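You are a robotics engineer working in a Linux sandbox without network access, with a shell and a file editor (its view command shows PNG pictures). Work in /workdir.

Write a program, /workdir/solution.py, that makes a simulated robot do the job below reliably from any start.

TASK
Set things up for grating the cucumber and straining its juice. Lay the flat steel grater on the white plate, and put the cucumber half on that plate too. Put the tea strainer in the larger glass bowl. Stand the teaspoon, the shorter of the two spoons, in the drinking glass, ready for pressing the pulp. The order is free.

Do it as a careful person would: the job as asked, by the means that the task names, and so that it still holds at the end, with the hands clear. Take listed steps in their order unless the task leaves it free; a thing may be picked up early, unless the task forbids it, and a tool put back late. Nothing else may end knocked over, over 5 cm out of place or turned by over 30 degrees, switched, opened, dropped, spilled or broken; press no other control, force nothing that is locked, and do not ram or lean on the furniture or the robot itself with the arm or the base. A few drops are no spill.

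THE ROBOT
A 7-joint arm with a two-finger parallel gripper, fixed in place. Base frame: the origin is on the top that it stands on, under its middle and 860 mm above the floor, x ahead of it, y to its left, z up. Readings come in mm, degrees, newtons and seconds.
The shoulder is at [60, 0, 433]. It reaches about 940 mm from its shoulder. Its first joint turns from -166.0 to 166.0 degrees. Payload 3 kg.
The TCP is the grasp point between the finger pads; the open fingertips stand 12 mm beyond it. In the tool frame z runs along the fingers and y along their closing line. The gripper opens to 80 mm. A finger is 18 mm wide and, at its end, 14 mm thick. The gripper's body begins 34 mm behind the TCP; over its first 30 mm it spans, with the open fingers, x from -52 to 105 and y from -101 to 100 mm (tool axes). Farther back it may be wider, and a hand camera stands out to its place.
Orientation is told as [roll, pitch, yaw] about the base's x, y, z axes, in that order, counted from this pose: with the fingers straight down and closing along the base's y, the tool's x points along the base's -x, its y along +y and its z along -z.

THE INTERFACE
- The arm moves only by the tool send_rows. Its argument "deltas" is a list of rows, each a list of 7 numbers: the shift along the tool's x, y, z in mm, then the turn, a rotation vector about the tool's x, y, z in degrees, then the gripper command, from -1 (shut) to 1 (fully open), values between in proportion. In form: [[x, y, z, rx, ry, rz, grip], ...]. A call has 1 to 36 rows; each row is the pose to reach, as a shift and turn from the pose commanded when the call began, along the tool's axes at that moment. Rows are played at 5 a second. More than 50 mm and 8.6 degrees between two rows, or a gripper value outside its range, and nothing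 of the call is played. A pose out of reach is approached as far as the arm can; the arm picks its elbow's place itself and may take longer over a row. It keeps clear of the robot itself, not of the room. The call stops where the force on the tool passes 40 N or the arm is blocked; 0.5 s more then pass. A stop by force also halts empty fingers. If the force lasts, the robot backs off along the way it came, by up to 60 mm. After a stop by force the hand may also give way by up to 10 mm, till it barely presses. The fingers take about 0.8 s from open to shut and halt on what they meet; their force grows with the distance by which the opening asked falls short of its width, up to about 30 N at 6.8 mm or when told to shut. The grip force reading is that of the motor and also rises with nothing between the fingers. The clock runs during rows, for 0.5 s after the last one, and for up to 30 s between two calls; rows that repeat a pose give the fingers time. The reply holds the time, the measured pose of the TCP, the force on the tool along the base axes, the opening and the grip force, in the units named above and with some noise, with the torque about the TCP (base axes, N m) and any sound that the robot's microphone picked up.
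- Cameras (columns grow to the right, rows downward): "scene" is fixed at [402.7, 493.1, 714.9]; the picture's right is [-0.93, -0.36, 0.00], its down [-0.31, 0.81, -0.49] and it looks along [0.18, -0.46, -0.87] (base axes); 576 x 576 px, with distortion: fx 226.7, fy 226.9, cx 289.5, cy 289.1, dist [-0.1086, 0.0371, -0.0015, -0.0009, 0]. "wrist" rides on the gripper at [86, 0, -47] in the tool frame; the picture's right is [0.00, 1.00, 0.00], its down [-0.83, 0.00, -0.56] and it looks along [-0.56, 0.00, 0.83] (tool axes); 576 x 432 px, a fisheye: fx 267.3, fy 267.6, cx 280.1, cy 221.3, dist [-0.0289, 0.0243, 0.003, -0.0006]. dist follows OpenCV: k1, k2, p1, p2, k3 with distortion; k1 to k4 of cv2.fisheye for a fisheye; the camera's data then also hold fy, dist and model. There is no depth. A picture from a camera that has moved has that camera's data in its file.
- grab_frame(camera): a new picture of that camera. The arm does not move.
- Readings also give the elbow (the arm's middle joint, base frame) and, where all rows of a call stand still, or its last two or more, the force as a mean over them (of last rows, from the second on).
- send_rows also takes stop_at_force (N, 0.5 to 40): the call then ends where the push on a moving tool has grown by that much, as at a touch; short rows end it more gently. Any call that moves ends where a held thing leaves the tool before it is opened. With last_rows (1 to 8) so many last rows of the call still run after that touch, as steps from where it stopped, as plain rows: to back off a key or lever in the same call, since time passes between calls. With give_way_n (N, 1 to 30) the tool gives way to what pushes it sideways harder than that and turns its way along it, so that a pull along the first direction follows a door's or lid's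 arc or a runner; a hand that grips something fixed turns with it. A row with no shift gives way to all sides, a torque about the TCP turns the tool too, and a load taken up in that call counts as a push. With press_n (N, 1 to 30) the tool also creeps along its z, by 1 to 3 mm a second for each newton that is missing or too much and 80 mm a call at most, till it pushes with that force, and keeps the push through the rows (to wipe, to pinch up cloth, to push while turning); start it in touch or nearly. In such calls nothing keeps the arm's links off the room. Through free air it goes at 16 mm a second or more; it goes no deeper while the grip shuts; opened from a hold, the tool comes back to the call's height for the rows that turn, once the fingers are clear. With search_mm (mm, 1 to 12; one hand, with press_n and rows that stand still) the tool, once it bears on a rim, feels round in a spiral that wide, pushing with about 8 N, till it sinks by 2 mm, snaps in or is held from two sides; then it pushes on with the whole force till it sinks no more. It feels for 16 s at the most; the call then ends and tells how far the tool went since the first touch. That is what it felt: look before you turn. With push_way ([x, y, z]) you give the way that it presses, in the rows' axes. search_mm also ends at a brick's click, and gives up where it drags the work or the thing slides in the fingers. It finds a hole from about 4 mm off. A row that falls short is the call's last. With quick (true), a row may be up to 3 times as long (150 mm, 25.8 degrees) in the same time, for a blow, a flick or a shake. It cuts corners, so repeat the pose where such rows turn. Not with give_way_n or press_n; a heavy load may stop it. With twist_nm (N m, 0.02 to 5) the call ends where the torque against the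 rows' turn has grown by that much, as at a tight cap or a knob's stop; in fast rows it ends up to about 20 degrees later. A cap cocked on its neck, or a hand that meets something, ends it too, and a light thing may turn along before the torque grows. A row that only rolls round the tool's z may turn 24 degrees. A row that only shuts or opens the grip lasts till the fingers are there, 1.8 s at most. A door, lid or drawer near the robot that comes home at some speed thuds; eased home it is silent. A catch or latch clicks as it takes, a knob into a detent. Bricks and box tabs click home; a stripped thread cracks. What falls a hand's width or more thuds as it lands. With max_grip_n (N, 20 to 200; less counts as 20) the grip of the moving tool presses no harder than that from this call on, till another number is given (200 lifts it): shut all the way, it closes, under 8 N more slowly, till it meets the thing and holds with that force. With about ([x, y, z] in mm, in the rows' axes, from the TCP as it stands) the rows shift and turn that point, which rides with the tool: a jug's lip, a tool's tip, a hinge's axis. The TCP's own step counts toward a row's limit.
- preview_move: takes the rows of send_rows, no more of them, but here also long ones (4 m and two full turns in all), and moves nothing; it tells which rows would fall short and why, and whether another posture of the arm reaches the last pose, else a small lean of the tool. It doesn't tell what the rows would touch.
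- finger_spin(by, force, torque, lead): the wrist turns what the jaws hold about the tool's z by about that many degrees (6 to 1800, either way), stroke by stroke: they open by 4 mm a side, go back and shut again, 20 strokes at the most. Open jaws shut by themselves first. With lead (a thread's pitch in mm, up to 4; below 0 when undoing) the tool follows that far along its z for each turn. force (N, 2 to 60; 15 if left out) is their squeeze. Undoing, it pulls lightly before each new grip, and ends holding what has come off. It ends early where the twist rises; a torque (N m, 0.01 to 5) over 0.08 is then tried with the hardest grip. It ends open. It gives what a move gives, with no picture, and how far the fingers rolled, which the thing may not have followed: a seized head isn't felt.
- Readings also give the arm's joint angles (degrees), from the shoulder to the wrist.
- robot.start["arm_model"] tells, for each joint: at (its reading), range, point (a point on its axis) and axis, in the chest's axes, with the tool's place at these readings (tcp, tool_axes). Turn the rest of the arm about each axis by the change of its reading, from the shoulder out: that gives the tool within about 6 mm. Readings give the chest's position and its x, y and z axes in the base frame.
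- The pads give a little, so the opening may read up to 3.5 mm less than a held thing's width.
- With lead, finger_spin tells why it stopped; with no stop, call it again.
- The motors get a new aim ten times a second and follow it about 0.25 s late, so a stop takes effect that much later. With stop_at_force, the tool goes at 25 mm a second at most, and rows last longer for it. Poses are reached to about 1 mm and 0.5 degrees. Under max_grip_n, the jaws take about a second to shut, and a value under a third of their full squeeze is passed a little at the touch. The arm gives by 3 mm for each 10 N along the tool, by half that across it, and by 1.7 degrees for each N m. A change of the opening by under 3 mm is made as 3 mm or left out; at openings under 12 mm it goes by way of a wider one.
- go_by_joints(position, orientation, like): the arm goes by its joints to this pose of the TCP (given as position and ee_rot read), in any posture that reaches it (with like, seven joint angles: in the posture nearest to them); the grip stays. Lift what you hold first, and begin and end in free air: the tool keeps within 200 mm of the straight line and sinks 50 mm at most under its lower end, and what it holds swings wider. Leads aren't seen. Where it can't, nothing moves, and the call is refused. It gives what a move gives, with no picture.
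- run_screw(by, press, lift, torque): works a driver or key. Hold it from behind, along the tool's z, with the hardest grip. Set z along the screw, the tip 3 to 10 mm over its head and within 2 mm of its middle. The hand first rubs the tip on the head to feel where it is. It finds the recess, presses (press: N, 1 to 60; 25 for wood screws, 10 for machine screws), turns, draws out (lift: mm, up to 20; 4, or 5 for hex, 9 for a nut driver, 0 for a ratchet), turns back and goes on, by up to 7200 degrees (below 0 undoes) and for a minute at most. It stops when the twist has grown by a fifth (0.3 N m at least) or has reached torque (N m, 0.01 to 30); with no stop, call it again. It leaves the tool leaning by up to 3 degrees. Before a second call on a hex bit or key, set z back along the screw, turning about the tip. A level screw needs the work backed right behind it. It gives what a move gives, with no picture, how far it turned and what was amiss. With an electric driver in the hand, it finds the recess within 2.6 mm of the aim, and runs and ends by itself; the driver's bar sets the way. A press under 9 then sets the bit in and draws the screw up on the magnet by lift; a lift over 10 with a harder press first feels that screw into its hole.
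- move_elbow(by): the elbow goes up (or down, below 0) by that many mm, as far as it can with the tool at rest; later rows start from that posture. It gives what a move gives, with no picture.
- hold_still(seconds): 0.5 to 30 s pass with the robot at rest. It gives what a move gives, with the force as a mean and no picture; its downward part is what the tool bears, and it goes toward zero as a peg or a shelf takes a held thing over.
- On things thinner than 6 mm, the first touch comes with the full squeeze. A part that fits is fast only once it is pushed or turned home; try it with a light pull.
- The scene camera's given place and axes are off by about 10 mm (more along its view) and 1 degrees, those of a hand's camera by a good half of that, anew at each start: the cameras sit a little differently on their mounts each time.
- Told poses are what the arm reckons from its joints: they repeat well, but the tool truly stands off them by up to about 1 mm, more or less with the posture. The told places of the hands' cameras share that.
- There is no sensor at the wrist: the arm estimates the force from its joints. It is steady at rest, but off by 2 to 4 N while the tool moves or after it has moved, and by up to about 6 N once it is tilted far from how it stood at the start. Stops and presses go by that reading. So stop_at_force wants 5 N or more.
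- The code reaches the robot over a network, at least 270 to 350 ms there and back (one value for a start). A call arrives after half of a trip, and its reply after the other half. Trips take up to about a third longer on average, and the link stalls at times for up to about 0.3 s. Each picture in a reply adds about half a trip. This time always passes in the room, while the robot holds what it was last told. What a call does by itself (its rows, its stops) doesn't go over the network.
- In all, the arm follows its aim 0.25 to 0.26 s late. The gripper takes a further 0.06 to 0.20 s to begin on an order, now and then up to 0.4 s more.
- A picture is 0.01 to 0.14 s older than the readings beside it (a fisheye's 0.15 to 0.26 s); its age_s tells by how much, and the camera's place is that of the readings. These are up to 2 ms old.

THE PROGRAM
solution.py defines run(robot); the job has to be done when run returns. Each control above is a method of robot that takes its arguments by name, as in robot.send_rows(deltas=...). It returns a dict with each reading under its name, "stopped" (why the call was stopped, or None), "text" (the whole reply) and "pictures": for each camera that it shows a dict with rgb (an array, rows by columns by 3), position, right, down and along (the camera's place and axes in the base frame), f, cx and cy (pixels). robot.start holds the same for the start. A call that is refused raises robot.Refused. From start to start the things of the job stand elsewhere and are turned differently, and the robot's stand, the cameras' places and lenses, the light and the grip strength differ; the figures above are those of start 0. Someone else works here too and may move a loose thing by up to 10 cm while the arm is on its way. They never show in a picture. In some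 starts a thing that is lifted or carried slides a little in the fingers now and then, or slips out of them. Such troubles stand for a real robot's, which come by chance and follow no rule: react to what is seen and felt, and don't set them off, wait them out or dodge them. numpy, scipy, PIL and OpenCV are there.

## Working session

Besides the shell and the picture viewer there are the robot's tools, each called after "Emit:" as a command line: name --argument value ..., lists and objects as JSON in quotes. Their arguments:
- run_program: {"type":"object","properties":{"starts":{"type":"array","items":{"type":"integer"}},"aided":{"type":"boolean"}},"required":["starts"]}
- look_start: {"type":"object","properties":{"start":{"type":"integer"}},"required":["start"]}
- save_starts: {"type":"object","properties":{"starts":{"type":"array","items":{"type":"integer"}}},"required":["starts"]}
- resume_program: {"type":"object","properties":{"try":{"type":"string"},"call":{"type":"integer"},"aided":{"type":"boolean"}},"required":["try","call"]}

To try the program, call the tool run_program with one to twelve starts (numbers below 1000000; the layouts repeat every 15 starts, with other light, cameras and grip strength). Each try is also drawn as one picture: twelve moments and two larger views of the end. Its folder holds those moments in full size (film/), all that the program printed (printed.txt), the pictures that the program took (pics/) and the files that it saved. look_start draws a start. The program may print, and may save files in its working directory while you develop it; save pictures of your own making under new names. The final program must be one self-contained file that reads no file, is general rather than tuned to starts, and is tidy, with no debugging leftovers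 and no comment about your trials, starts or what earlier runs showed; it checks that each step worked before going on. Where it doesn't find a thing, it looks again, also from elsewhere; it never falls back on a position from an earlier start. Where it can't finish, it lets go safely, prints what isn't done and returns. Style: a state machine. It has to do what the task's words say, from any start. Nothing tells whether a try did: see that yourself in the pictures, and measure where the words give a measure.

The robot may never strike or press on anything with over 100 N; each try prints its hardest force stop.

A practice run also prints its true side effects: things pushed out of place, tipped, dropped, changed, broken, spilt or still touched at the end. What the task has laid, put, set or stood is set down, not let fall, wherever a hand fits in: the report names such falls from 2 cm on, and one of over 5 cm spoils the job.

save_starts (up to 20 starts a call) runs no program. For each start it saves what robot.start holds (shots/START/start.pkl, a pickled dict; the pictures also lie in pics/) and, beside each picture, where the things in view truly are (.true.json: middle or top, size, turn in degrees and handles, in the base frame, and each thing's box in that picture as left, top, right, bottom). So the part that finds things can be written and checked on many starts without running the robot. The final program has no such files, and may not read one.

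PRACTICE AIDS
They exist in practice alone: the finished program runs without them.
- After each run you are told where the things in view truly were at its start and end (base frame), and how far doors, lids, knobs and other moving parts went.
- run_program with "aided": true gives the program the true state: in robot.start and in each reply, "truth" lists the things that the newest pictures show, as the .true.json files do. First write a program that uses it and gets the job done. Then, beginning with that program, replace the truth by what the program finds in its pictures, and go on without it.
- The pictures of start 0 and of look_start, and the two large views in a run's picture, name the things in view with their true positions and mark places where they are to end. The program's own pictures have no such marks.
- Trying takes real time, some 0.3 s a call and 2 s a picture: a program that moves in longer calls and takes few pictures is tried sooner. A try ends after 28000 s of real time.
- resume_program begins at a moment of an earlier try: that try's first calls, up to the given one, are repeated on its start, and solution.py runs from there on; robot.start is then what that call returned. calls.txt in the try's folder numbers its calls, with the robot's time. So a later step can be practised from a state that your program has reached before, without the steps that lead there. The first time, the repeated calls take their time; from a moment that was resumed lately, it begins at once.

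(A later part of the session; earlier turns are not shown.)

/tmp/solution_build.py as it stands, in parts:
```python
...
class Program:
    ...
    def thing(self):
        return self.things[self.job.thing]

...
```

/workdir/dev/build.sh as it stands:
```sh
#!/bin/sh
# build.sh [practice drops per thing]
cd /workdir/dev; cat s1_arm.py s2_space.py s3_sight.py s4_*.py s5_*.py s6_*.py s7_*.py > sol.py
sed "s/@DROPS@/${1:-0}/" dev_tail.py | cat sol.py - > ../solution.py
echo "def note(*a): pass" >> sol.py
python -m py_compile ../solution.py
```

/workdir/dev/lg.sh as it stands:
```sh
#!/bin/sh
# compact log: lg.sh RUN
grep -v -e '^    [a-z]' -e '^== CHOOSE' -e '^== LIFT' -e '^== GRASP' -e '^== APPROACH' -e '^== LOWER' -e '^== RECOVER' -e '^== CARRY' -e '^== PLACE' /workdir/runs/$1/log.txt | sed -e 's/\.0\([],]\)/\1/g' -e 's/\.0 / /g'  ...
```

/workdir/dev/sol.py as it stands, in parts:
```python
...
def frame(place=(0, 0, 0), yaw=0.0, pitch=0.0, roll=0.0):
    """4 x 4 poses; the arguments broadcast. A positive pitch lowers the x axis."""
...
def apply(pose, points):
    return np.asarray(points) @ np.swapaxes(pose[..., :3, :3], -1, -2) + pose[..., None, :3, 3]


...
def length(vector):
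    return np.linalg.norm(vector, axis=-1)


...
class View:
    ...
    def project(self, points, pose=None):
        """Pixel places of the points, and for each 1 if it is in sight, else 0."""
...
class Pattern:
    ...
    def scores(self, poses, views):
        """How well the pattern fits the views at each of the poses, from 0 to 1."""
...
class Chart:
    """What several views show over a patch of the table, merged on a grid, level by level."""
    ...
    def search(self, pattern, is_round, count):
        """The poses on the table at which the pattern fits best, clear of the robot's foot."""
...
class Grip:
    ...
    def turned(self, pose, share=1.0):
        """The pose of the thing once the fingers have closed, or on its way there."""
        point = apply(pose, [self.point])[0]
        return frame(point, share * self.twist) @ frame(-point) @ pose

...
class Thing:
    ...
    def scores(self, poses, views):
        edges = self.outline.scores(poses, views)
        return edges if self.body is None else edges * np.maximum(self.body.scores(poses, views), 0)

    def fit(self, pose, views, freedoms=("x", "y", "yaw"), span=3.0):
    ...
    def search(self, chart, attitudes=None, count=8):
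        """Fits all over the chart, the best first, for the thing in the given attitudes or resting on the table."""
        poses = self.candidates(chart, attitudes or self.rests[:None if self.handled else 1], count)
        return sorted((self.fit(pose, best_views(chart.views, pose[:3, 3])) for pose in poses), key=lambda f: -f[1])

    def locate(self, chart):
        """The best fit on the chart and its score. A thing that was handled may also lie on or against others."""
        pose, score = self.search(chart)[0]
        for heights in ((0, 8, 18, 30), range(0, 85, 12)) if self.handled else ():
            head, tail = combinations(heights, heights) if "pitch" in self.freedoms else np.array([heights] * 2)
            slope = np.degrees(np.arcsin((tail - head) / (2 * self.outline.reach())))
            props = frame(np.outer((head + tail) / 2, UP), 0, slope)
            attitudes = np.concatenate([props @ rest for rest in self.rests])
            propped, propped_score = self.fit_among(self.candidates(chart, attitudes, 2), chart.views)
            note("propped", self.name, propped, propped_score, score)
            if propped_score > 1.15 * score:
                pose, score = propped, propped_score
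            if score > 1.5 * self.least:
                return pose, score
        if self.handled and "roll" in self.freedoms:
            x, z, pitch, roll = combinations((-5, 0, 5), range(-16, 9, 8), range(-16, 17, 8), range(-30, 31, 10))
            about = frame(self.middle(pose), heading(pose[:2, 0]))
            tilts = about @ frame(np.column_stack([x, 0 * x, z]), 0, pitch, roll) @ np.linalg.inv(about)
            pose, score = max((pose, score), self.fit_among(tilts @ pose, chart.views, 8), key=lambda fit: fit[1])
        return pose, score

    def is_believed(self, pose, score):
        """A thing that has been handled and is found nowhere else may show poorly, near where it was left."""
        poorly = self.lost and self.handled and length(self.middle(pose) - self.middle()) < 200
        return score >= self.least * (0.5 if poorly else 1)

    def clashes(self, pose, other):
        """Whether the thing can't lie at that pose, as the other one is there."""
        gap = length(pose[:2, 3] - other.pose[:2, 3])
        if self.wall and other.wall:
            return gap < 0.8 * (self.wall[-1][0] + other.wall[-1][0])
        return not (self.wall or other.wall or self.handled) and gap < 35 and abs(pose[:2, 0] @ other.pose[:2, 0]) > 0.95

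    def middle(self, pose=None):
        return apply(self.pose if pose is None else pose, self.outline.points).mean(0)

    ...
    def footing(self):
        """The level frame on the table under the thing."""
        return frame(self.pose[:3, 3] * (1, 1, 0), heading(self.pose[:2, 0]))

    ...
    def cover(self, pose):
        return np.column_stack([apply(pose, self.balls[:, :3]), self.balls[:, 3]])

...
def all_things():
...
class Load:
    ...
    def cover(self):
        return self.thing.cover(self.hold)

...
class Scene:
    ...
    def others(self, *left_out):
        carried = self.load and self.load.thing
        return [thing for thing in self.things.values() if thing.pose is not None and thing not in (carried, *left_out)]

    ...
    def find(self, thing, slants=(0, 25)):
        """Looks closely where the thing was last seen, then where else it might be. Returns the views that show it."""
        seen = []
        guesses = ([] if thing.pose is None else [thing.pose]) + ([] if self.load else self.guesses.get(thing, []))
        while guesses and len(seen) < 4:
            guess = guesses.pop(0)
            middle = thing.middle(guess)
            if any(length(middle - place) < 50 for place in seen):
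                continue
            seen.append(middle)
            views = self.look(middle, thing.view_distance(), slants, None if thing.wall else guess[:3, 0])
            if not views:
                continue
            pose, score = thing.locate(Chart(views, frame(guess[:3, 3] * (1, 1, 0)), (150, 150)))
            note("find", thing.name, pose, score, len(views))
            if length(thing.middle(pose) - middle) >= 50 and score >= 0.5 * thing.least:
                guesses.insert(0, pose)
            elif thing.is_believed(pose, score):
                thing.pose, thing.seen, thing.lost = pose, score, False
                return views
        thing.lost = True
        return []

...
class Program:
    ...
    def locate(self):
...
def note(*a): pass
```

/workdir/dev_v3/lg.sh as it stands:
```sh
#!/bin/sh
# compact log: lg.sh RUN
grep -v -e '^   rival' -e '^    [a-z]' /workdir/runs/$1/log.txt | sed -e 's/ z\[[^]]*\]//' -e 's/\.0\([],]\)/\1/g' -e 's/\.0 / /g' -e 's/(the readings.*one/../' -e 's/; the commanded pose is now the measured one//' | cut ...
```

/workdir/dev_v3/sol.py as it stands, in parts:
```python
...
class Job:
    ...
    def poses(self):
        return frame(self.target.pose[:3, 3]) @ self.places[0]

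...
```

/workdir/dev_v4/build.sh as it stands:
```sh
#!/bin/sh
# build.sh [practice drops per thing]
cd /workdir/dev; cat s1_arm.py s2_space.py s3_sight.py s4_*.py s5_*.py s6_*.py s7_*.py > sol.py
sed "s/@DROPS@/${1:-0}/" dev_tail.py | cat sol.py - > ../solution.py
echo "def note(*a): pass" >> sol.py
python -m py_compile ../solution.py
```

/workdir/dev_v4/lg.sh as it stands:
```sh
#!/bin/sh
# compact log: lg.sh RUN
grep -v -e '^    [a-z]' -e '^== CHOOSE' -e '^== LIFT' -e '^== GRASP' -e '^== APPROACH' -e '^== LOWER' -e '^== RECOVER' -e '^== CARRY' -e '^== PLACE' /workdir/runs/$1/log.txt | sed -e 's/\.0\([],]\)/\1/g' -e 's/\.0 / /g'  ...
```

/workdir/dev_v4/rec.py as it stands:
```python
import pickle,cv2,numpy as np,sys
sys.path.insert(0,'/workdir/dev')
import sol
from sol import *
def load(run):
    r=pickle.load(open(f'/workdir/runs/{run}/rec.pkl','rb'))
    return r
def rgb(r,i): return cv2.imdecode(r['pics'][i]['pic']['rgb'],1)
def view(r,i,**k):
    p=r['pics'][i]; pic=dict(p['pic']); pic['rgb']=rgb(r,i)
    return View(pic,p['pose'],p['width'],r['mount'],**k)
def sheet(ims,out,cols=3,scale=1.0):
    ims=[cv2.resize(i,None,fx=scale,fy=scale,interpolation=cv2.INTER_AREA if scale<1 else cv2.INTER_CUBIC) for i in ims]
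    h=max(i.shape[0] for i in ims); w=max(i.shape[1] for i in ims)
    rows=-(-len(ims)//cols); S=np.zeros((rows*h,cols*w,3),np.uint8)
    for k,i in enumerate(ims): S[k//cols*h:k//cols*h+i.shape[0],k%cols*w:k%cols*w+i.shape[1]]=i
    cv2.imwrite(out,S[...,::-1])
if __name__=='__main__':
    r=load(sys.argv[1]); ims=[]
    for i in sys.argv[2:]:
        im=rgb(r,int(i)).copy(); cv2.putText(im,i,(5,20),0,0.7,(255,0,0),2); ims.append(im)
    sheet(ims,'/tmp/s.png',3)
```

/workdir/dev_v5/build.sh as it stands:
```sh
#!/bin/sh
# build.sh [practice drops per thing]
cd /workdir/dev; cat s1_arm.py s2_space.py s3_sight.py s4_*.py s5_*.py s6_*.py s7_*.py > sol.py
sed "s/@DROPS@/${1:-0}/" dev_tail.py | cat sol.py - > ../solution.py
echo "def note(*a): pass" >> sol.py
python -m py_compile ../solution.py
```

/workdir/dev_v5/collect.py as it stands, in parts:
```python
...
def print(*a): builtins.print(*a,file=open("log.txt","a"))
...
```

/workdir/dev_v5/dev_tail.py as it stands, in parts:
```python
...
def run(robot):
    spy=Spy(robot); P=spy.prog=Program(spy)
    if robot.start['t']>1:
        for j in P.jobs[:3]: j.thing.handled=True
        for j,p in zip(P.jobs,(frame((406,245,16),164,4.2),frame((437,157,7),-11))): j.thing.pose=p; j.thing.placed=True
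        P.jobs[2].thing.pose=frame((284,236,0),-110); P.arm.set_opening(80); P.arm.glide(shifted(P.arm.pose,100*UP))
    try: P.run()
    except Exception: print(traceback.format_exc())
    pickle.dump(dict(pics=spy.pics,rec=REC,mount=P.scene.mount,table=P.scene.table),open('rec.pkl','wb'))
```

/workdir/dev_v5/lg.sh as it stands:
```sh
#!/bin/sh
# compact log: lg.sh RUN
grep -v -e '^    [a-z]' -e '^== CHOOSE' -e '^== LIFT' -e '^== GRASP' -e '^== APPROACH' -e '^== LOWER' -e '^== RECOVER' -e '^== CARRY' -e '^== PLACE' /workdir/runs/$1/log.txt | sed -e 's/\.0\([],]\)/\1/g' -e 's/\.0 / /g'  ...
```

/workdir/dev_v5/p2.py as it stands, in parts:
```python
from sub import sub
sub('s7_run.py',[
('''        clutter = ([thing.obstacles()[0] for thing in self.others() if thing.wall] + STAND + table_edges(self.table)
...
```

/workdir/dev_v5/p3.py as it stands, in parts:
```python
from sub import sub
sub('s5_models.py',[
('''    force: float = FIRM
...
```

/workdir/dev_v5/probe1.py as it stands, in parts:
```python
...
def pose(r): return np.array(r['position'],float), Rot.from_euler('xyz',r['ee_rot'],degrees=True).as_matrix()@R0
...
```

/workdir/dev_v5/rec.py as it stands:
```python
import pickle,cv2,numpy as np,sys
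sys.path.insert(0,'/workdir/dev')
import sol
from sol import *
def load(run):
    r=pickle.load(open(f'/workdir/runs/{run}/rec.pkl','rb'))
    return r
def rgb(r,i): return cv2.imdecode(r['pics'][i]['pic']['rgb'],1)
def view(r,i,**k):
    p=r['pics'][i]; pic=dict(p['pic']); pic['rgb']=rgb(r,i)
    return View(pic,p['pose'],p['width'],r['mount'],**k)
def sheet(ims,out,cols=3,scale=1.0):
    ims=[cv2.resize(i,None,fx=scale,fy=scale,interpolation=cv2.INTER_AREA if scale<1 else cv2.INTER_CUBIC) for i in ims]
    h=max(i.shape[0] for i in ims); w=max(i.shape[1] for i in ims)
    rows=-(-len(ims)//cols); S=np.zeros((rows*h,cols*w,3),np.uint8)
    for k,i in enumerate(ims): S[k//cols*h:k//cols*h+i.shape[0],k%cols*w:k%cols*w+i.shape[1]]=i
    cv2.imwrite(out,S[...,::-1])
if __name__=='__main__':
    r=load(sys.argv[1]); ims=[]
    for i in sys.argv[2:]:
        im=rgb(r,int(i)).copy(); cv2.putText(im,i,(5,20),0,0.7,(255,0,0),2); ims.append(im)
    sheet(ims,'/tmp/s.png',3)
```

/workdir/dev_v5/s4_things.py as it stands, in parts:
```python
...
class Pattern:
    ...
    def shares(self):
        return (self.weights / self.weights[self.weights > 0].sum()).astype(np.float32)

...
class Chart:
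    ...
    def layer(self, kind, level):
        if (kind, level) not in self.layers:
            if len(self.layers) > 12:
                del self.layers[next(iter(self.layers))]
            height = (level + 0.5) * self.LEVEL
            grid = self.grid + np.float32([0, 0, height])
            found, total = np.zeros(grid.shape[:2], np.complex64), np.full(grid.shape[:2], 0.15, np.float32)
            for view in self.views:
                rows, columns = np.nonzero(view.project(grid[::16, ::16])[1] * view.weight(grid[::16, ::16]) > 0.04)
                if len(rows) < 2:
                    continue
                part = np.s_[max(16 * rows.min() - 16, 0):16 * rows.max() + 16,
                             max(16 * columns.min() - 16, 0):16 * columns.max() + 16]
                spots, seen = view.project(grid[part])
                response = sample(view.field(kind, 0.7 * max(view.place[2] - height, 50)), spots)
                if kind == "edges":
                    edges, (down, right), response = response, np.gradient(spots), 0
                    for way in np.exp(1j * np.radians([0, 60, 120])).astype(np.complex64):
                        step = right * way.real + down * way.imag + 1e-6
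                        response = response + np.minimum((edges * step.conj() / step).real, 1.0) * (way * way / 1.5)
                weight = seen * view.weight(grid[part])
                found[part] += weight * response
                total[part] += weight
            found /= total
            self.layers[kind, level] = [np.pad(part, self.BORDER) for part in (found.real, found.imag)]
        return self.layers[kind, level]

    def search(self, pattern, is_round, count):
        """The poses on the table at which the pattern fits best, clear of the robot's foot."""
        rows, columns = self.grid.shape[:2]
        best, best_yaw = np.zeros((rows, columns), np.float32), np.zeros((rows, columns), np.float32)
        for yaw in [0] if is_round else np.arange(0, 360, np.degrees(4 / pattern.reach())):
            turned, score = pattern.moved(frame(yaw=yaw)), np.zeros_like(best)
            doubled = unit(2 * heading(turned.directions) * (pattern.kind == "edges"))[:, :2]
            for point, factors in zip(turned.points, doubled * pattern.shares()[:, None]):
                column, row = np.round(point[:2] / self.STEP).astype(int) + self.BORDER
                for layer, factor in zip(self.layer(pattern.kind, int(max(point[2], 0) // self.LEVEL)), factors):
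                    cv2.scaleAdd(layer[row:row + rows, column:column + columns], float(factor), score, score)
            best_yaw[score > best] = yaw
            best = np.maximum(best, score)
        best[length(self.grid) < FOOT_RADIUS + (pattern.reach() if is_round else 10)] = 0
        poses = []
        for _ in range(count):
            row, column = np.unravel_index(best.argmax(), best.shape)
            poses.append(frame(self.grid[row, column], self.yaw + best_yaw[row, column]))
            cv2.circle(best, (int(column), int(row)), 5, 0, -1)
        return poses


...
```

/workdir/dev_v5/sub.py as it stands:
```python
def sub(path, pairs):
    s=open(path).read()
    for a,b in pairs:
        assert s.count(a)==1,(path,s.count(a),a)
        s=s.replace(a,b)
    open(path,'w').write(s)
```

```bash
cd /workdir/dev && cat t23.py; cat t26.py
```

```text
from t8 import *
class FL(Load):
    def __init__(s,thing,hold): s.thing=thing; s.hold=hold; s.dangles=False; s.marks=None
def carry(P,errand,move,grip):
    S=P.scene; hold=np.linalg.inv(move.way[-1])@P.thing.pose; S.load=FL(P.thing,hold); P.arm.width=grip.width; P.arm.joints=move.posture
    S.view=S.overview[0]; v=S.view; v.opening=grip.width; v.set_mount(S.mount); v.hide(S.load.cover())
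    m=P.placing(errand,P.places(errand),hold,grip,move.posture); t0=time.time()
    if errand is Errand.DELIVER: m=from_aside(m,P.target,P.placing_space(errand,hold,grip),S.space(),lambda T:S.shows(P.target,T))
    t1=time.time(); sp=S.space(); ends=tool_pose([move.posture,m.posture])
    cl=[r for r in sp.clutter if sp.clutter_room([r],ends).min()>-20]; out='noroute'
    for shrink in (0,45,2000):
        rt=replace(sp,clutter=[replace(r,margin=r.margin-shrink) for r in cl]).route(move.posture,m.posture)
        if rt is not None:
            Q=np.concatenate([np.linspace(a,b,30) for a,b in zip([move.posture,*rt],rt)]); T=tool_pose(Q); c=S.load.cover()
            low=(apply(T,c[:,:3])[...,2]-c[:,3]).min(1)
            out=f's{shrink} n{len(rt)} z{low.min():.0f}-{low.max():.0f} drop{len(sp.clutter)-len(cl)}'; break
    d=f"{P.thing.name[:5]}{' PARK' if errand is Errand.PARK else ''} w{len(m.way)} d{length((m.way[0]-m.way[-1])[:2,3]):.0f} {'' if S.shows(P.target,m.way[0]) else 'BLIND '}{out} {t1-t0:.0f}+{time.time()-t1:.0f}s"
    P.thing.pose=m.way[-1]@hold; S.load=None; P.arm.width=80; P.arm.joints=m.posture
    if errand is Errand.DELIVER: P.target.filled=True
    return d
def job2(P,j):
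    P.take_up(j); out=[]
    for k in range(3):
        j.tries+=1; b=P.plan(Errand.DELIVER,[g for g in j.thing.grips if not g.for_parking])
        if b[0]>AWKWARD*(1+j.thing.handled*j.tries/2): b=min(b,P.plan(Errand.PARK,j.thing.grips),key=lambda p:p[0])
        if b[2] is None: out.append(j.thing.name+' NONE'); break
        out.append(carry(P,*b[1:])); P.thing.handled=True
        if b[1] is not Errand.PARK: break
    return ' > '.join(out)
if __name__=='__main__':
  for i in map(int,sys.argv[1:]):
    P=setup(i,True); t0=time.time()
    print(i,' | '.join(job2(P,j) for j in P.jobs),round(time.time()-t0),flush=True)
from t23 import *
import t23
rng=np.random.default_rng(2); cnt={}; left=[]
def carry2(P,errand,move,grip):
    S=P.scene; th=P.thing; hold=np.linalg.inv(move.way[-1])@th.pose; S.load=FL(th,hold); P.arm.width=grip.width
    S.view=S.overview[0]; v=S.view; v.opening=grip.width; v.set_mount(S.mount); v.hide(S.load.cover())
    m=P.placing(errand,P.places(errand),hold,grip,move.posture)
    if errand is Errand.DELIVER: m=from_aside(m,P.target,P.placing_space(errand,hold,grip),S.space(),lambda T:S.shows(P.target,T))
    sp=S.space(); ends=tool_pose([move.posture,m.posture]); cl=[r for r in sp.clutter if sp.clutter_room([r],ends).min()>-20]
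    for shrink in (0,45,2000):
        rt=replace(sp,clutter=[replace(r,margin=r.margin-shrink) for r in cl]).route(move.posture,m.posture)
        if rt is not None: break
    Q=np.concatenate([np.repeat([move.posture],15,0)]+[np.linspace(a,b,60//len(rt)) for a,b in zip([move.posture,*rt],rt)]+[np.repeat([m.posture],20,0)]); W=tool_pose(Q)@hold
    S.load=None; P.arm.width=80; n=0
    for k in range(60):
        if n>=8: break
        w=W[rng.integers(len(W))]
        th.pose=frame(w[:3,3]*(1,1,0)+np.r_[rng.normal(0,22,2),0],heading(w[:2,0])+rng.normal(0,25))@th.rests[-1 if rng.random()<0.2 else 0]
        c=th.cover(th.pose); tall=[o for t in S.others(th) for o in t.obstacles(0)]+STAND[1:]
        if clearance(tall,c[:,:3],c[:,3])<0: continue
        n+=1; spc=S.space_round(th)
        g=next(pick_moves(th,th.grips,spc,P.arm.joints,[]),None); k_=cnt.setdefault(th.name,[0,0,0]); k_[2]+=1
        if g is None:
            k_[1]+=1; g=next(pick_moves(th,th.skewed_grips(),spc,P.arm.joints,[]),None)
        if g is None:
            k_[0]+=1; left.append((I,th.name,{n:t.pose for n,t in S.things.items()}))
            near=sorted((float(clearance(t.obstacles(0),c[:,:3]*(1,1,0),c[:,3])),t.name) for t in S.others(th))[:2]
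            print(I,th.name[:8],'r%.0f'%length(th.pose[:2,3]),'up' if th.pose[2,2]>0 else 'over','z%.0f'%clearance(S.space().zones,c[:,:3],c[:,3]),'st%.0f'%clearance(STAND,c[:,:3]*(1,1,0)+(0,0,80),c[:,3]),[(round(a),b[:5]) for a,b in near],flush=True)
    th.pose=m.way[-1]@hold; P.arm.joints=m.posture
    if errand is Errand.DELIVER: P.target.filled=True
    return ''
t23.carry=carry2
for I in map(int,sys.argv[1:]):
    P=setup(I,True); [job2(P,j) for j in P.jobs]
print(cnt); pickle.dump(left,open(f'/tmp/left{sys.argv[1]}.pkl','wb'))
```

Emit:
resume_program --try "013_start36" --call 272 --aided true

```text
start 36: the program ran to its end; ended at 2019 s after 389 calls; force stops 0; side effects: strainer was dropped, not set down; tea strainer was let fall 13 cm into its place; picture: runs/017_start36/film.png
truly, at the start (base frame, mm): grater middle [711.0, 24.0, 2.0], turned 159.0 degrees; plate middle [444.0, 209.0, 11.0], turned 155.0 degrees; cucumber half middle [585.0, -41.0, 19.0], turned 0.0 degrees; tea strainer middle [317.0, -42.0, 24.0], turned 132.0 degrees; large glass bowl middle [239.0, 455.0, 35.0], turned 176.0 degrees; teaspoon middle [775.0, 271.0, 7.0], turned 84.0 degrees; tumbler middle [458.0, 514.0, 46.0], turned 58.0 degrees
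truly, at the end (base frame, mm): grater middle [406.0, 245.0, 19.0], turned 74.0 degrees; plate middle [444.0, 208.0, 11.0], turned 155.0 degrees; cucumber half middle [437.0, 157.0, 25.0], turned -11.0 degrees; tea strainer middle [320.0, 185.0, 19.0], turned -131.0 degrees; large glass bowl middle [239.0, 455.0, 35.0], turned 176.0 degrees; teaspoon middle [454.0, 526.0, 67.0], turned -59.0 degrees; tumbler middle [458.0, 514.0, 46.0], turned 58.0 degrees; small glass bowl middle [200.0, 261.0, 24.0], turned 0.0 degrees; spoon middle [835.0, 281.0, 9.0], turned 93.0 degrees
truly, parts that move: kitchen scale tare button slides from 0 (shut) to 2 (open) mm: -0 at the start, -0 to -0 on the way, -0 at the end; kettle switch turns from 0 (shut) to 14 (open) degrees: 0 at the start, 0 to 0 on the way, 0 at the end; dial turns from 0 (shut) to 355 (open) degrees: 0 at the start, 0 to 0 on the way, 0 at the end
```

```bash
cd /workdir/dev && ./lg.sh 017_start36 | grep -v propped | head -90
```

```text
== ORIENT  call 2 t 606
 table [461,286,0] 0.75 1.32
== SURVEY  call 15 t 631
== LOCATE tea strainer call 41 t 672
 find large bowl score 0.43 [240,454,0] true [239,455,35] err 1.3 pic 18 views 2
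 placed tea strainer score 0.10 met True [227,489,54] y-71 t35 true [320,185,19] y-131 t170 err 317.8 pic 18
 find tea strainer score 0.23 [320,184,21] y-133 t169 true [320,185,19] y-131 t170 err 0.7 pic 21 views 3
 find tea strainer score 0.24 [319,183,27] y-129 t167 true [320,185,19] y-131 t170 err 2.2 pic 24 views 3
 find tea strainer score 0.31 [974,308,1] y-84 t141 true [320,185,19] y-131 t170 err 665.2 pic 27 views 3
APPROACH: no way to take the tea strainer
== LOCATE tea strainer call 66 t 792
 find large bowl score 0.46 [239,454,0] true [239,455,35] err 0.8 pic 29 views 2
 placed tea strainer score 0.06 met True [261,437,53] y140 t166 true [320,185,19] y-131 t170 err 258.8 pic 29
 find tea strainer score 0.21 [970,309,19] y77 t140 true [320,185,19] y-131 t170 err 661.6 pic 32 views 3
 find tea strainer score 0.39 [832,297,8] y106 t143 true [320,185,19] y-131 t170 err 523.9 pic 35 views 3
 find tea strainer score 0.34 [830,299,2] y106 t132 true [320,185,19] y-131 t170 err 522.8 pic 38 views 3
APPROACH: no way to take the tea strainer
== LOCATE tea strainer call 93 t 933
 find large bowl score 0.47 [239,454,0] true [239,455,35] err 1.1 pic 40 views 2
 placed tea strainer score 0.07 met True [253,492,58] y-112 t30 true [320,185,19] y-131 t170 err 314.3 pic 40
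 find tea strainer score 0.34 [829,295,5] y106 t135 true [320,185,19] y-131 t170 err 521.1 pic 43 views 3
APPROACH: no way to take the tea strainer
== LOCATE tea strainer call 105 t 987
 find large bowl score 0.47 [239,454,0] true [239,455,35] err 0.9 pic 45 views 2
 placed tea strainer score 0.06 met True [264,441,52] y147 t167 true [320,185,19] y-131 t170 err 261.7 pic 45
 find tea strainer score 0.35 [830,295,5] y106 t134 true [320,185,19] y-131 t170 err 521.5 pic 48 views 3
APPROACH: no way to take the tea strainer
== LOCATE tea strainer call 117 t 1042
 find large bowl score 0.49 [239,454,0] true [239,455,35] err 0.9 pic 50 views 2
 placed tea strainer score 0.07 met True [253,491,58] y-114 t30 true [320,185,19] y-131 t170 err 313.7 pic 50
 find tea strainer score 0.33 [831,282,5] y105 t137 true [320,185,19] y-131 t170 err 520.6 pic 53 views 3
APPROACH: no way to take the tea strainer
== LOCATE tea strainer call 129 t 1095
 find large bowl score 0.47 [239,454,0] true [239,455,35] err 1.3 pic 55 views 2
 placed tea strainer score 0.08 met True [226,492,54] y-73 t32 true [320,185,19] y-131 t170 err 320.8 pic 55
 find tea strainer score 0.32 [829,297,4] y106 t137 true [320,185,19] y-131 t170 err 521.2 pic 58 views 3
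APPROACH: no way to take the tea strainer
== LOCATE teaspoon call 141 t 1149
 find drinking glass score 0.86 [459,514,0] true [458,514,46] err 0.8 pic 60 views 2
 find teaspoon score 0.63 [775,271,7] y84 t0 true [775,271,7] y84 t0 err 0.5 pic 62 views 2
 plan 3.7 DELIVER [-48,0,3] 7 0 a15 b0 cam+ [15,60,0,77,22,40,94]
 track teaspoon score 0.58 seen 0.63 rival 0.57 at 1 [776,270,7] y84 t0 true [775,271,7] y84 t0 err 1.3 pic 63
 track teaspoon score 0.44 seen 0.63 rival 0.44 at 2 [774,268,7] y86 t0 true [775,271,7] y84 t0 err 3.3 pic 64
 down off [0.3,0.5,1.8] F [0,0.1,0.5] w 24.5 gf 0.1
 shut off [0.1,0.6,2.5] F [0.3,-0.3,-2.2] w 8.1 gf 25.8
 hold w 8.1 n 35 present 0.57 best 0.59 [0,0,-2]  [774,258,89] y84 t0 true [773,260,89] y85 t1 err 2.1 pic 66
 placing 1.7 DELIVER [448,521,72] y-30 t61  tool tilt 46 way [[489,434,226],[489,434,211],[434,529,211],[434,529,118]] shows True
 route shrink 0 [[673,240,228],[489,434,226]]
 hold w 8.1 n 35 present 0.33 best 0.50 [2,0,-8] SLID [498,429,177] y-30 t69 true [499,429,177] y-29 t67 err 1.1 pic 67
The teaspoon has slid in the fingers.
 placing 1.1 DELIVER [452,526,72] y-60 t61  tool tilt 38 way [[443,431,228],[443,431,213],[443,541,213],[443,541,119]] shows True
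 route shrink 0 [[551,385,235],[443,431,228]]
 hold w 8.1 n 35 present 0.52 best 0.53 [2,0,-10]  [453,415,181] y-60 t61 true [453,416,181] y-59 t59 err 1.2 pic 68
 track drinking glass score 0.45 seen 0.86 rival 0.45 at 1 [459,515,0] true [458,514,46] err 1.5 pic 68
 track drinking glass score 0.62 seen 0.86 rival 0.62 at 1 [459,514,0] true [458,514,46] err 0.8 pic 69
 down off [0.1,0.4,0.5] F [-0.7,-0.7,-2.8] w 8.1 gf 26.2
 (truth: teaspoon [453,528,72] -> [454,526,67] tilt 54 tcp [443,543,120] )
== CHECK teaspoon call 175 t 1258
 find drinking glass score 0.79 [458,513,0] true [458,514,46] err 1.2 pic 71 views 2
 placed teaspoon score 0.74 met True [453,523,69] y-64 t136 true [454,526,67] y-59 t54 err 3 pic 71
== LOCATE tea strainer call 182 t 1268
 find large bowl score 0.43 [240,455,0] true [239,455,35] err 0.9 pic 73 views 2
 placed tea strainer score 0.09 met True [231,428,52] y70 t33 true [320,185,19] y-131 t170 err 258.8 pic 73
 find tea strainer score 0.25 [828,297,15] y91 t146 true [320,185,19] y-131 t170 err 520.5 pic 76 views 3
 find tea strainer score 0.25 [973,274,-5] y-86 t141 true [320,185,19] y-131 t170 err 658.9 pic 79 views 3
 find tea strainer score 0.41 [830,297,4] y107 t144 true [320,185,19] y-131 t170 err 522.3 pic 82 views 3
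The tea strainer is not where it was thought to be.
== SURVEY tea strainer call 207 t 1370
== LOCATE tea strainer call 233 t 1438
 find large bowl score 0.44 [240,455,0] true [239,455,35] err 0.7 pic 97 views 2
 placed tea strainer score 0.10 met True [226,491,53] y-71 t32 true [320,185,19] y-131 t170 err 320 pic 97
 find tea strainer score 0.36 [829,298,4] y106 t137 true [320,185,19] y-131 t170 err 520.9 pic 100 views 3
APPROACH: no way to take the tea strainer
== LOCATE tea strainer call 244 t 1477
 find large bowl score 0.48 [240,454,0] true [239,455,35] err 1.1 pic 102 views 2
 placed tea strainer score 0.06 met True [262,436,50] y140 t169 true [320,185,19] y-131 t170 err 257.9 pic 102
 find tea strainer score 0.30 [827,298,5] y105 t150 true [320,185,19] y-131 t170 err 519.8 pic 105 views 3
 find tea strainer score 0.32 [824,301,-7] y102 t143 true [320,185,19] y-131 t170 err 517.5 pic 108 views 3
 find tea strainer score 0.26 [838,279,17] y100 t141 true [320,185,19] y-131 t170 err 526.9 pic 111 views 3
The tea strainer is not where it was thought to be.
== SURVEY tea strainer call 270 t 1619
== LOCATE tea strainer call 297 t 1686
 find large bowl score 0.46 [240,454,0] true [239,455,35] err 0.8 pic 126 views 2
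 placed tea strainer score 0.06 met True [262,437,51] y140 t168 true [320,185,19] y-131 t170 err 258.4 pic 126
 find tea strainer score 0.35 [829,298,3] y107 t135 true [320,185,19] y-131 t170 err 521.2 pic 129 views 3
APPROACH: no way to take the tea strainer
== LOCATE tea strainer call 309 t 1730
 find large bowl score 0.47 [240,454,0] true [239,455,35] err 1 pic 131 views 2
 placed tea strainer score 0.06 met True [260,437,54] y139 t165 true [320,185,19] y-131 t170 err 259.2 pic 131
 find tea strainer score 0.36 [828,298,4] y106 t138 true [320,185,19] y-131 t170 err 520.9 pic 134 views 3
```

```bash
cd /workdir/dev && cat > t33.py <<'E'
from sol import *
import rec,sys
r=rec.load(sys.argv[1]); T=all_things(); ims=[]
for k in sys.argv[2:]:
    x=[x for x in r['rec'] if x['what']=='find' and x['pic']==int(k)][0]; th=T[x['name']]
    vs=[rec.view(r,i) for i in range(x['pic']-x['n']+1,x['pic']+1)]; p=x['pose']
    c=th.cover(p)
    print(k,'edges %.2f body %.2f low %.1f'%(th.outline.scores(p[None],vs)[0],th.body.scores(p[None],vs)[0],(c[:,2]-c[:,3]).min()),[round(float(th.outline.scores(p[None],[v])[0]),2) for v in vs])
    for v in vs:
        im=cv2.resize(v.rgb,None,fx=2,fy=2,interpolation=cv2.INTER_CUBIC); s=v.project(apply(p,th.outline.points))[0]
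        for q in s: cv2.circle(im,(int(q.real*2+.5),int(q.imag*2+.5)),1,(255,0,0),-1)
        for q,w in zip(v.project(apply(p,th.body.points))[0],th.body.weights): cv2.circle(im,(int(q.real*2+.5),int(q.imag*2+.5)),2,(0,200,0) if w>0 else (0,0,255),-1)
        m=s.mean()*2; x0,y0=int(np.clip(m.real-250,0,652)),int(np.clip(m.imag-250,0,364)); ims.append(im[y0:y0+500,x0:x0+500])
rec.sheet(ims,'/tmp/s.png',3)
E
python t33.py 017_start36 21 35
```

```text
21 edges 0.47 body 0.50 low 0.8 [0.45, 0.49, 0.41]
35 edges 0.48 body 0.81 low -18.3 [0.5, 0.32, 0.47]
```

View /tmp/s.png

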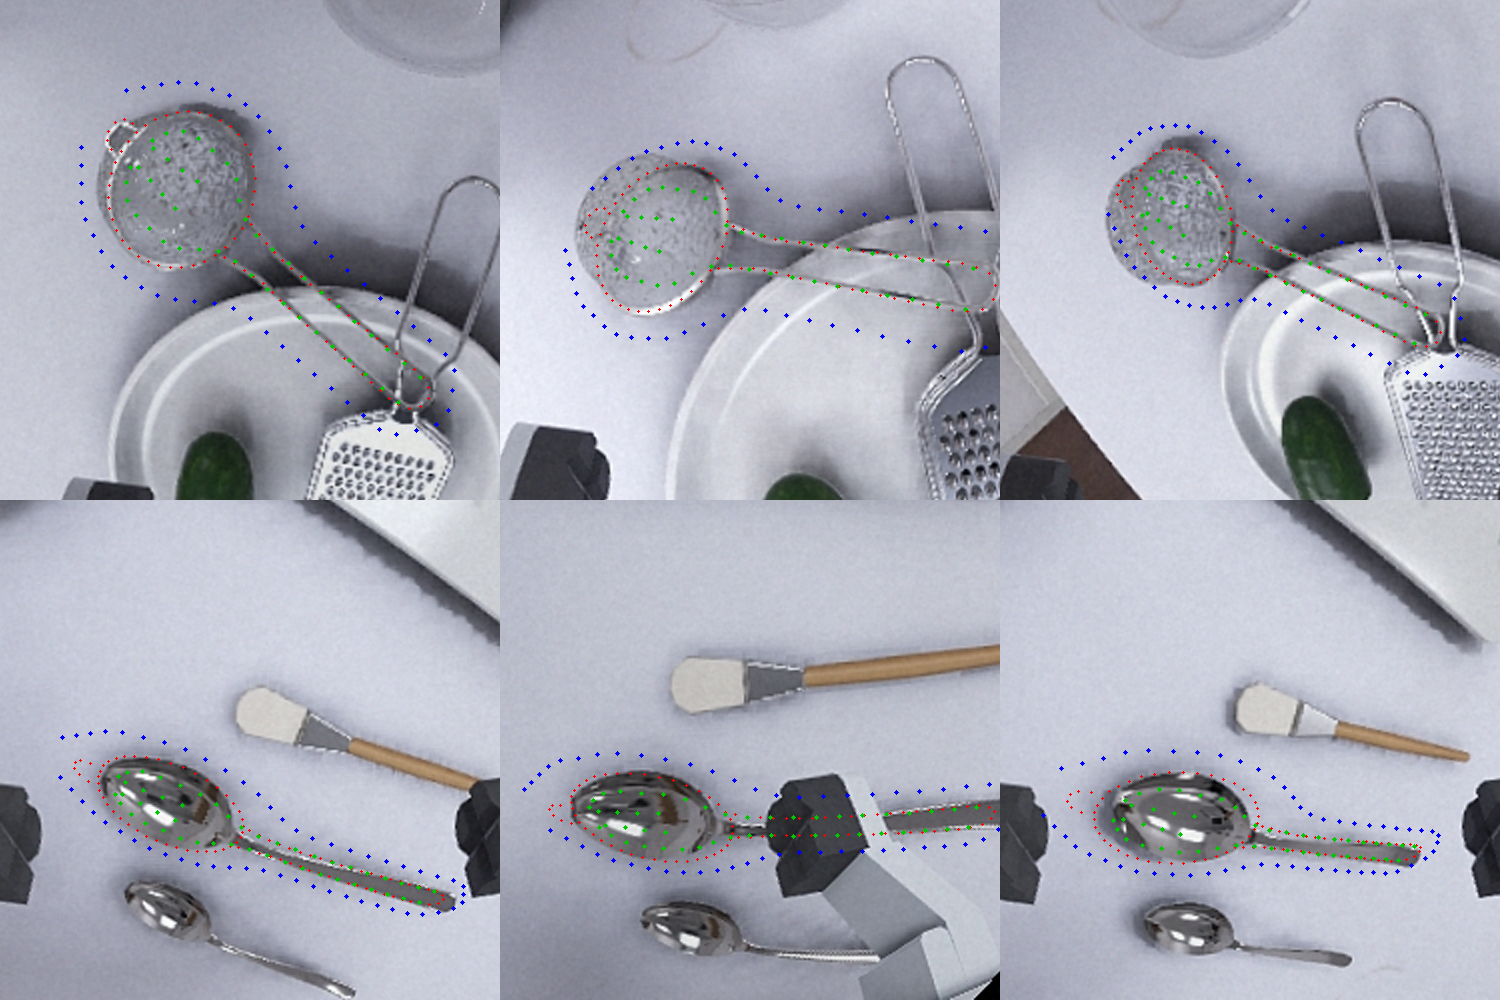

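```bash
cd /workdir/dev && python - <<'E'
from sub import sub
sub('s5_models.py',[('''        edges = self.outline.scores(poses, views)
        return edges if self.body is None else edges * np.maximum(self.body.scores(poses, views), 0)
''','''        """How well the thing fits the views at each of the poses. Those that reach into the table count less."""
        scores = self.outline.scores(poses, views)
        if self.body is None:
            return scores
        lowest = (apply(poses, self.balls[:, :3])[..., 2] - self.balls[:, 3]).min(-1)
        return scores * np.maximum(self.body.scores(poses, views), 0) * np.clip(1.6 + lowest / 10, 0, 1)
'''),
('''        gap = length(pose[:2, 3] - other.pose[:2, 3])
        if self.wall and other.wall:
            return gap < 0.8 * (self.wall[-1][0] + other.wall[-1][0])
        return not (self.wall or other.wall or self.handled) and gap < 35 and abs(pose[:2, 0] @ other.pose[:2, 0]) > 0.95
''','''        along, across, _ = abs(apply(np.linalg.inv(other.footing()), [self.middle(pose)])[0])
        if self.wall and other.wall:
            return np.hypot(along, across) < 0.8 * (self.wall[-1][0] + other.wall[-1][0])
        in_line = along < 50 and across < 10 and abs(pose[:2, 0] @ other.pose[:2, 0]) > 0.9
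        return in_line and not (self.wall or other.wall)
''')])
sub('s7_run.py',[('''            note("find", thing.name, pose, score, len(views))
            if length''','''            note("find", thing.name, pose, score, len(views))
            if thing.handled and any(thing.clashes(pose, other) for other in self.others(thing)):
                continue
            if length''')])
E
./build.sh; cat > t34.py <<'E'
# re-run all recorded close looks of handled things
from sol import *
import rec,sys,time
NAMES={'spoon':'tablespoon'}
for run in sys.argv[1:]:
    r=rec.load(run); T=all_things(); seen=0
    for x in r['rec']:
        if x['what']!='find' or T[x['name']].wall or x['n']<3: continue
        seen+=1
        if seen>9: break
        th=T[x['name']]; th.handled=True
        vs=[rec.view(r,i) for i in range(x['pic']-x['n']+1,x['pic']+1)]
        tr=[t for i in range(x['pic']+1) for t in r['pics'][i]['truth'] or [] if t['name']==x['name']][-1]
        p,s=th.locate(Chart(vs,frame(x['pose'][:3,3]*(1,1,0)),(150,150))); c=th.cover(p)
        cz={'grater':2,'cucumber half':19,'tea strainer':24,'teaspoon':7}[th.name]
        print(run,x['pic'],th.name[:6],'old %.2f new %.2f'%(x['score'],s),'err %.0f'%length(apply(p,[[0,0,cz]])[0,:2]-tr['centre'][:2]),'dz %.0f'%(apply(p,[[0,0,cz]])[0,2]-tr['centre'][2]),'t%.0f/%s'%(np.degrees(np.arccos(p[2,2])),tr['tilt']),'low %.0f'%(c[:,2]-c[:,3]).min(),flush=True)
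E
(python t34.py 017_start36 013_start31 013_start35 > /tmp/a & python t34.py 013_start36 013_start37 013_start38 012_start31 012_start30 012_start32 012_start33 012_start34 >/tmp/b; wait); cat /tmp/a /tmp/b
```

```text
Still running in the background as job /tmp/bash_jobs.1000/b3f8887260c2 (pid 11510).
```

```bash
cat /tmp/a /tmp/b; ps aux | grep t34 | head; free -m; uptime
```

```text
017_start36 21 tea st old 0.23 new 0.23 err 1 dz 2 t169/170 low 1
017_start36 24 tea st old 0.24 new 0.24 err 2 dz 8 t167/170 low 18
017_start36 27 tea st old 0.31 new 0.25 err 660 dz 1 t132/170 low -2
017_start36 32 tea st old 0.21 new 0.26 err 661 dz -2 t142/170 low -4
017_start36 35 tea st old 0.39 new 0.23 err 520 dz -8 t161/170 low -6
013_start36 30 grater old 0.49 new 0.51 err 2 dz 1 t22/23 low 1
013_start36 38 grater old 0.36 new 0.39 err 2 dz 0 t22/23 low 1
013_start36 45 grater old 0.58 new 0.58 err 2 dz -0 t11/168 low 1
013_start36 48 grater old 0.45 new 0.45 err 2 dz 1 t12/168 low -0
013_start36 63 grater old 0.39 new 0.39 err 1 dz -1 t7/175 low 0
013_start36 76 cucumb old 0.95 new 0.95 err 2 dz 0 t0/3 low 0
013_start36 97 tea st old 0.27 new 0.27 err 2 dz 9 t162/170 low 17
013_start36 100 tea st old 0.16 new 0.19 err 1 dz 1 t168/170 low -2
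013_start36 103 tea st old 0.24 new 0.06 err 304 dz -16 t166/170 low -6
013_start37 27 grater old 0.60 new 0.60 err 2 dz 0 t0/0 low -0
013_start37 36 grater old 0.73 new 0.73 err 3 dz 0 t0/0 low -0
013_start37 44 grater old 0.74 new 0.74 err 3 dz 0 t0/0 low -0
013_start37 67 cucumb old 0.94 new 0.94 err 3 dz 0 t0/3 low 0
013_start37 88 tea st old 0.72 new 0.72 err 1 dz 0 t0/3 low -0
013_start37 91 tea st old 0.74 new 0.74 err 1 dz 0 t0/3 low -0
013_start37 117 teaspo old 0.05 new 0.05 err 20 dz 11 t13/83 low 59
013_start37 120 teaspo old 0.12 new 0.14 err 655 dz -64 t0/83 low -2
013_start37 123 teaspo old 0.12 new 0.09 err 709 dz -64 t0/83 low -2
013_start38 56 cucumb old 0.89 new 0.89 err 3 dz 0 t0/3 low 0
013_start38 77 tea st old 0.46 new 0.46 err 1 dz 2 t26/25 low 8
013_start38 97 teaspo old 0.51 new 0.51 err 1 dz 0 t0/18 low -2
013_start38 107 teaspo old 0.51 new 0.51 err 1 dz 0 t0/18 low -2
013_start38 117 teaspo old 0.48 new 0.48 err 1 dz 0 t0/18 low -2
013_start38 127 teaspo old 0.56 new 0.56 err 1 dz 0 t0/13 low -2
agent    11743  0.0  0.0   4320  2644 ?        S    13:35   0:00 grep t34
               total        used        free      shared  buff/cache   available
Mem:            3984         804        3055          13         355        3180
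Swap:              0           0           0
 13:35:04 up  9:06,  0 users,  load average: 2.04, 2.03, 1.72
```

```bash
cd /workdir/dev && pkill -f t34.py; python - <<'E'
from sub import sub
sub('s5_models.py',[('''Those that reach into the table count less."""''','''Those in the table or off it count less."""'''),
('''        return scores * np.maximum(self.body.scores(poses, views), 0) * np.clip(1.6 + lowest / 10, 0, 1)
''','''        likely = np.interp(lowest, (-14, -4, 7, 25), (0, 1, 1, 0.75))
        return scores * np.maximum(self.body.scores(poses, views), 0) * likely
'''),
('''    def locate(self, chart):
        """The best fit on the chart and its score. A thing that was handled may also lie on or against others."""
        pose, score = self.search(chart)[0]
        for heights in ((0, 8, 18, 30), range(0, 85, 12)) if self.handled else ():
''','''    def locate(self, chart, wide):
        """The best fit on the chart and its score.

        A thing that was handled may also lie on low things, and in a wide search lean against tall ones.
        """
        pose, score = self.search(chart)[0]
        for heights in ((0, 8, 18, 30), range(0, 85, 14))[:self.handled * (1 + wide)]:
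'''),
("        if self.handled and \"roll\" in self.freedoms:\n","        if self.handled and wide and \"roll\" in self.freedoms:\n")])
sub('s7_run.py',[('''            pose, score = thing.locate(Chart(views, frame(guess[:3, 3] * (1, 1, 0)), (150, 150)))
''','''            chart = Chart(views, frame(guess[:3, 3] * (1, 1, 0)), (150, 150))
            pose, score = thing.locate(chart, wide=thing.was_left_near(guess))
''')])
sub('s5_models.py',[('''    def is_believed(self, pose, score):
        """A thing that has been handled and is found nowhere else may show poorly, near where it was left."""
        poorly = self.lost and self.handled and length(self.middle(pose) - self.middle()) < 200
        return score >= self.least * (0.5 if poorly else 1)
''','''    def was_left_near(self, pose):
        return bool(self.handled and length(self.middle(pose) - self.middle()) < 200)

    def is_believed(self, pose, score):
        """A thing that is found nowhere else may show poorly, near where it was left."""
        return score >= self.least * (0.5 if self.lost and self.was_left_near(pose) else 1)
''')])
E
./build.sh; cat > t35.py <<'E'
from sol import *
import rec,sys,time,cProfile
r=rec.load('017_start36'); T=all_things(); x=[x for x in r['rec'] if x['what']=='find' and x['pic']==24][0]
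th=T[x['name']]; th.handled=True
vs=[rec.view(r,i) for i in range(x['pic']-x['n']+1,x['pic']+1)]
cProfile.run("p,s=th.locate(Chart(vs,frame(x['pose'][:3,3]*(1,1,0)),(150,150)),True)",'/tmp/prof')
import pstats; pstats.Stats('/tmp/prof').sort_stats('tottime').print_stats(8)
c=th.cover(p); print(s,p[:3,3],(c[:,2]-c[:,3]).min())
E
python t35.py | tail -20
```

```text
Sun Dec 27 13:39:07 2026    /tmp/prof

         23257191 function calls (23229233 primitive calls) in 207.959 seconds

   Ordered by: internal time
   List reduced from 188 to 8 due to restriction <8>

   ncalls  tottime  percall  cumtime  percall filename:lineno(function)
  1753470   35.704    0.000  138.413    0.000 /workdir/dev/sol.py:762(layer)
  3506940   30.540    0.000   30.540    0.000 {scaleAdd}
    84036   25.571    0.000   25.571    0.000 {remap}
    56001   21.613    0.000   33.630    0.001 /workdir/dev/sol.py:549(project)
      132   20.685    0.157  201.069    1.523 /workdir/dev/sol.py:789(search)
   185991   15.297    0.000   15.297    0.000 {method 'reduce' of 'numpy.ufunc' objects}
    55110   14.889    0.000   34.230    0.001 /workdir/dev/sol.py:589(weight)


0.2209138407013231 [326.43821882 190.2700259   40.29431922] 2.8802820279395434
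```

```bash
cd /workdir/dev && sed -i 's/if len(self.layers) > 12:/if len(self.layers) > 20:/' s4_things.py && ./build.sh && python t35.py | tail -16
```

```text
   Ordered by: internal time
   List reduced from 187 to 8 due to restriction <8>

   ncalls  tottime  percall  cumtime  percall filename:lineno(function)
  3506940   29.284    0.000   29.284    0.000 {scaleAdd}
      132   19.914    0.151   61.577    0.466 /workdir/dev/sol.py:789(search)
  1753504    2.140    0.000    2.140    0.000 {method 'round' of 'numpy.ndarray' objects}
     2049    1.915    0.001    2.681    0.001 /workdir/dev/sol.py:549(project)
    24135    1.614    0.000    1.614    0.000 {method 'reduce' of 'numpy.ufunc' objects}
  1776657    1.491    0.000    1.491    0.000 {method 'astype' of 'numpy.ndarray' objects}


0.2209138407013231 [326.43821882 190.2700259   40.29431922] 2.8802820279395434
```

```bash
cd /workdir/dev && python - <<'E'
from sub import sub
sub('s4_things.py',[('''            for point, factors in zip(turned.points, doubled * pattern.shares()[:, None]):
                column, row = np.round(point[:2] / self.STEP).astype(int) + self.BORDER
                for layer, factor in zip(self.layer(pattern.kind, int(max(point[2], 0) // self.LEVEL)), factors):
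                    cv2.scaleAdd(layer[row:row + rows, column:column + columns], float(factor), score, score)
''','''            cells = np.column_stack([np.round(turned.points[:, :2] / self.STEP) + self.BORDER,
                                     np.maximum(turned.points[:, 2], 0) // self.LEVEL]).astype(int)
            for (column, row, level), factors in zip(cells.tolist(), (doubled * pattern.shares()[:, None]).tolist()):
                for layer, factor in zip(self.layer(pattern.kind, level), factors):
                    cv2.scaleAdd(layer[row:row + rows, column:column + columns], factor, score, score)
''')])
sub('dev_tail.py',[("P.jobs[2].thing.pose=frame((284,236,0),-110);","P.jobs[2].thing.pose=frame((284,236,0),-110); P.jobs[2].thing.lost=True;")])
E
./build.sh && python t35.py | tail -2
```

```text
0.2209138407013231 [326.43821882 190.2700259   40.29431922] 2.8802820279395434
```

Emit:
resume_program --try "013_start36" --call 272 --aided true

```text
start 36: the program ran to its end; ended at 1267 s after 259 calls; force stops 0; side effects: none; picture: runs/018_start36/film.png
truly, at the start (base frame, mm): grater middle [711.0, 24.0, 2.0], turned 159.0 degrees; plate middle [444.0, 209.0, 11.0], turned 155.0 degrees; cucumber half middle [585.0, -41.0, 19.0], turned 0.0 degrees; tea strainer middle [317.0, -42.0, 24.0], turned 132.0 degrees; large glass bowl middle [239.0, 455.0, 35.0], turned 176.0 degrees; teaspoon middle [775.0, 271.0, 7.0], turned 84.0 degrees; tumbler middle [458.0, 514.0, 46.0], turned 58.0 degrees
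truly, at the end (base frame, mm): grater middle [406.0, 245.0, 19.0], turned 74.0 degrees; plate middle [444.0, 208.0, 11.0], turned 155.0 degrees; cucumber half middle [437.0, 157.0, 25.0], turned -11.0 degrees; tea strainer middle [270.0, 449.0, 56.0], turned 170.0 degrees; large glass bowl middle [239.0, 455.0, 35.0], turned 176.0 degrees; tumbler middle [458.0, 514.0, 46.0], turned 58.0 degrees; small glass bowl middle [200.0, 261.0, 24.0], turned 0.0 degrees; face cloth middle [-84.0, 502.0, 3.0], its own corners [[-205.0, 365.0, 4.0], [44.0, 378.0, 3.0], [33.0, 630.0, 4.0], [-216.0, 617.0, 4.0]], 100% lying open; coffee jar middle [292.0, 594.0, 617.0], turned 27.0 degrees
truly, parts that move: kitchen scale tare button slides from 0 (shut) to 2 (open) mm: -0 at the start, -0 to -0 on the way, -0 at the end; kettle switch turns from 0 (shut) to 14 (open) degrees: 0 at the start, 0 to 0 on the way, 0 at the end
```

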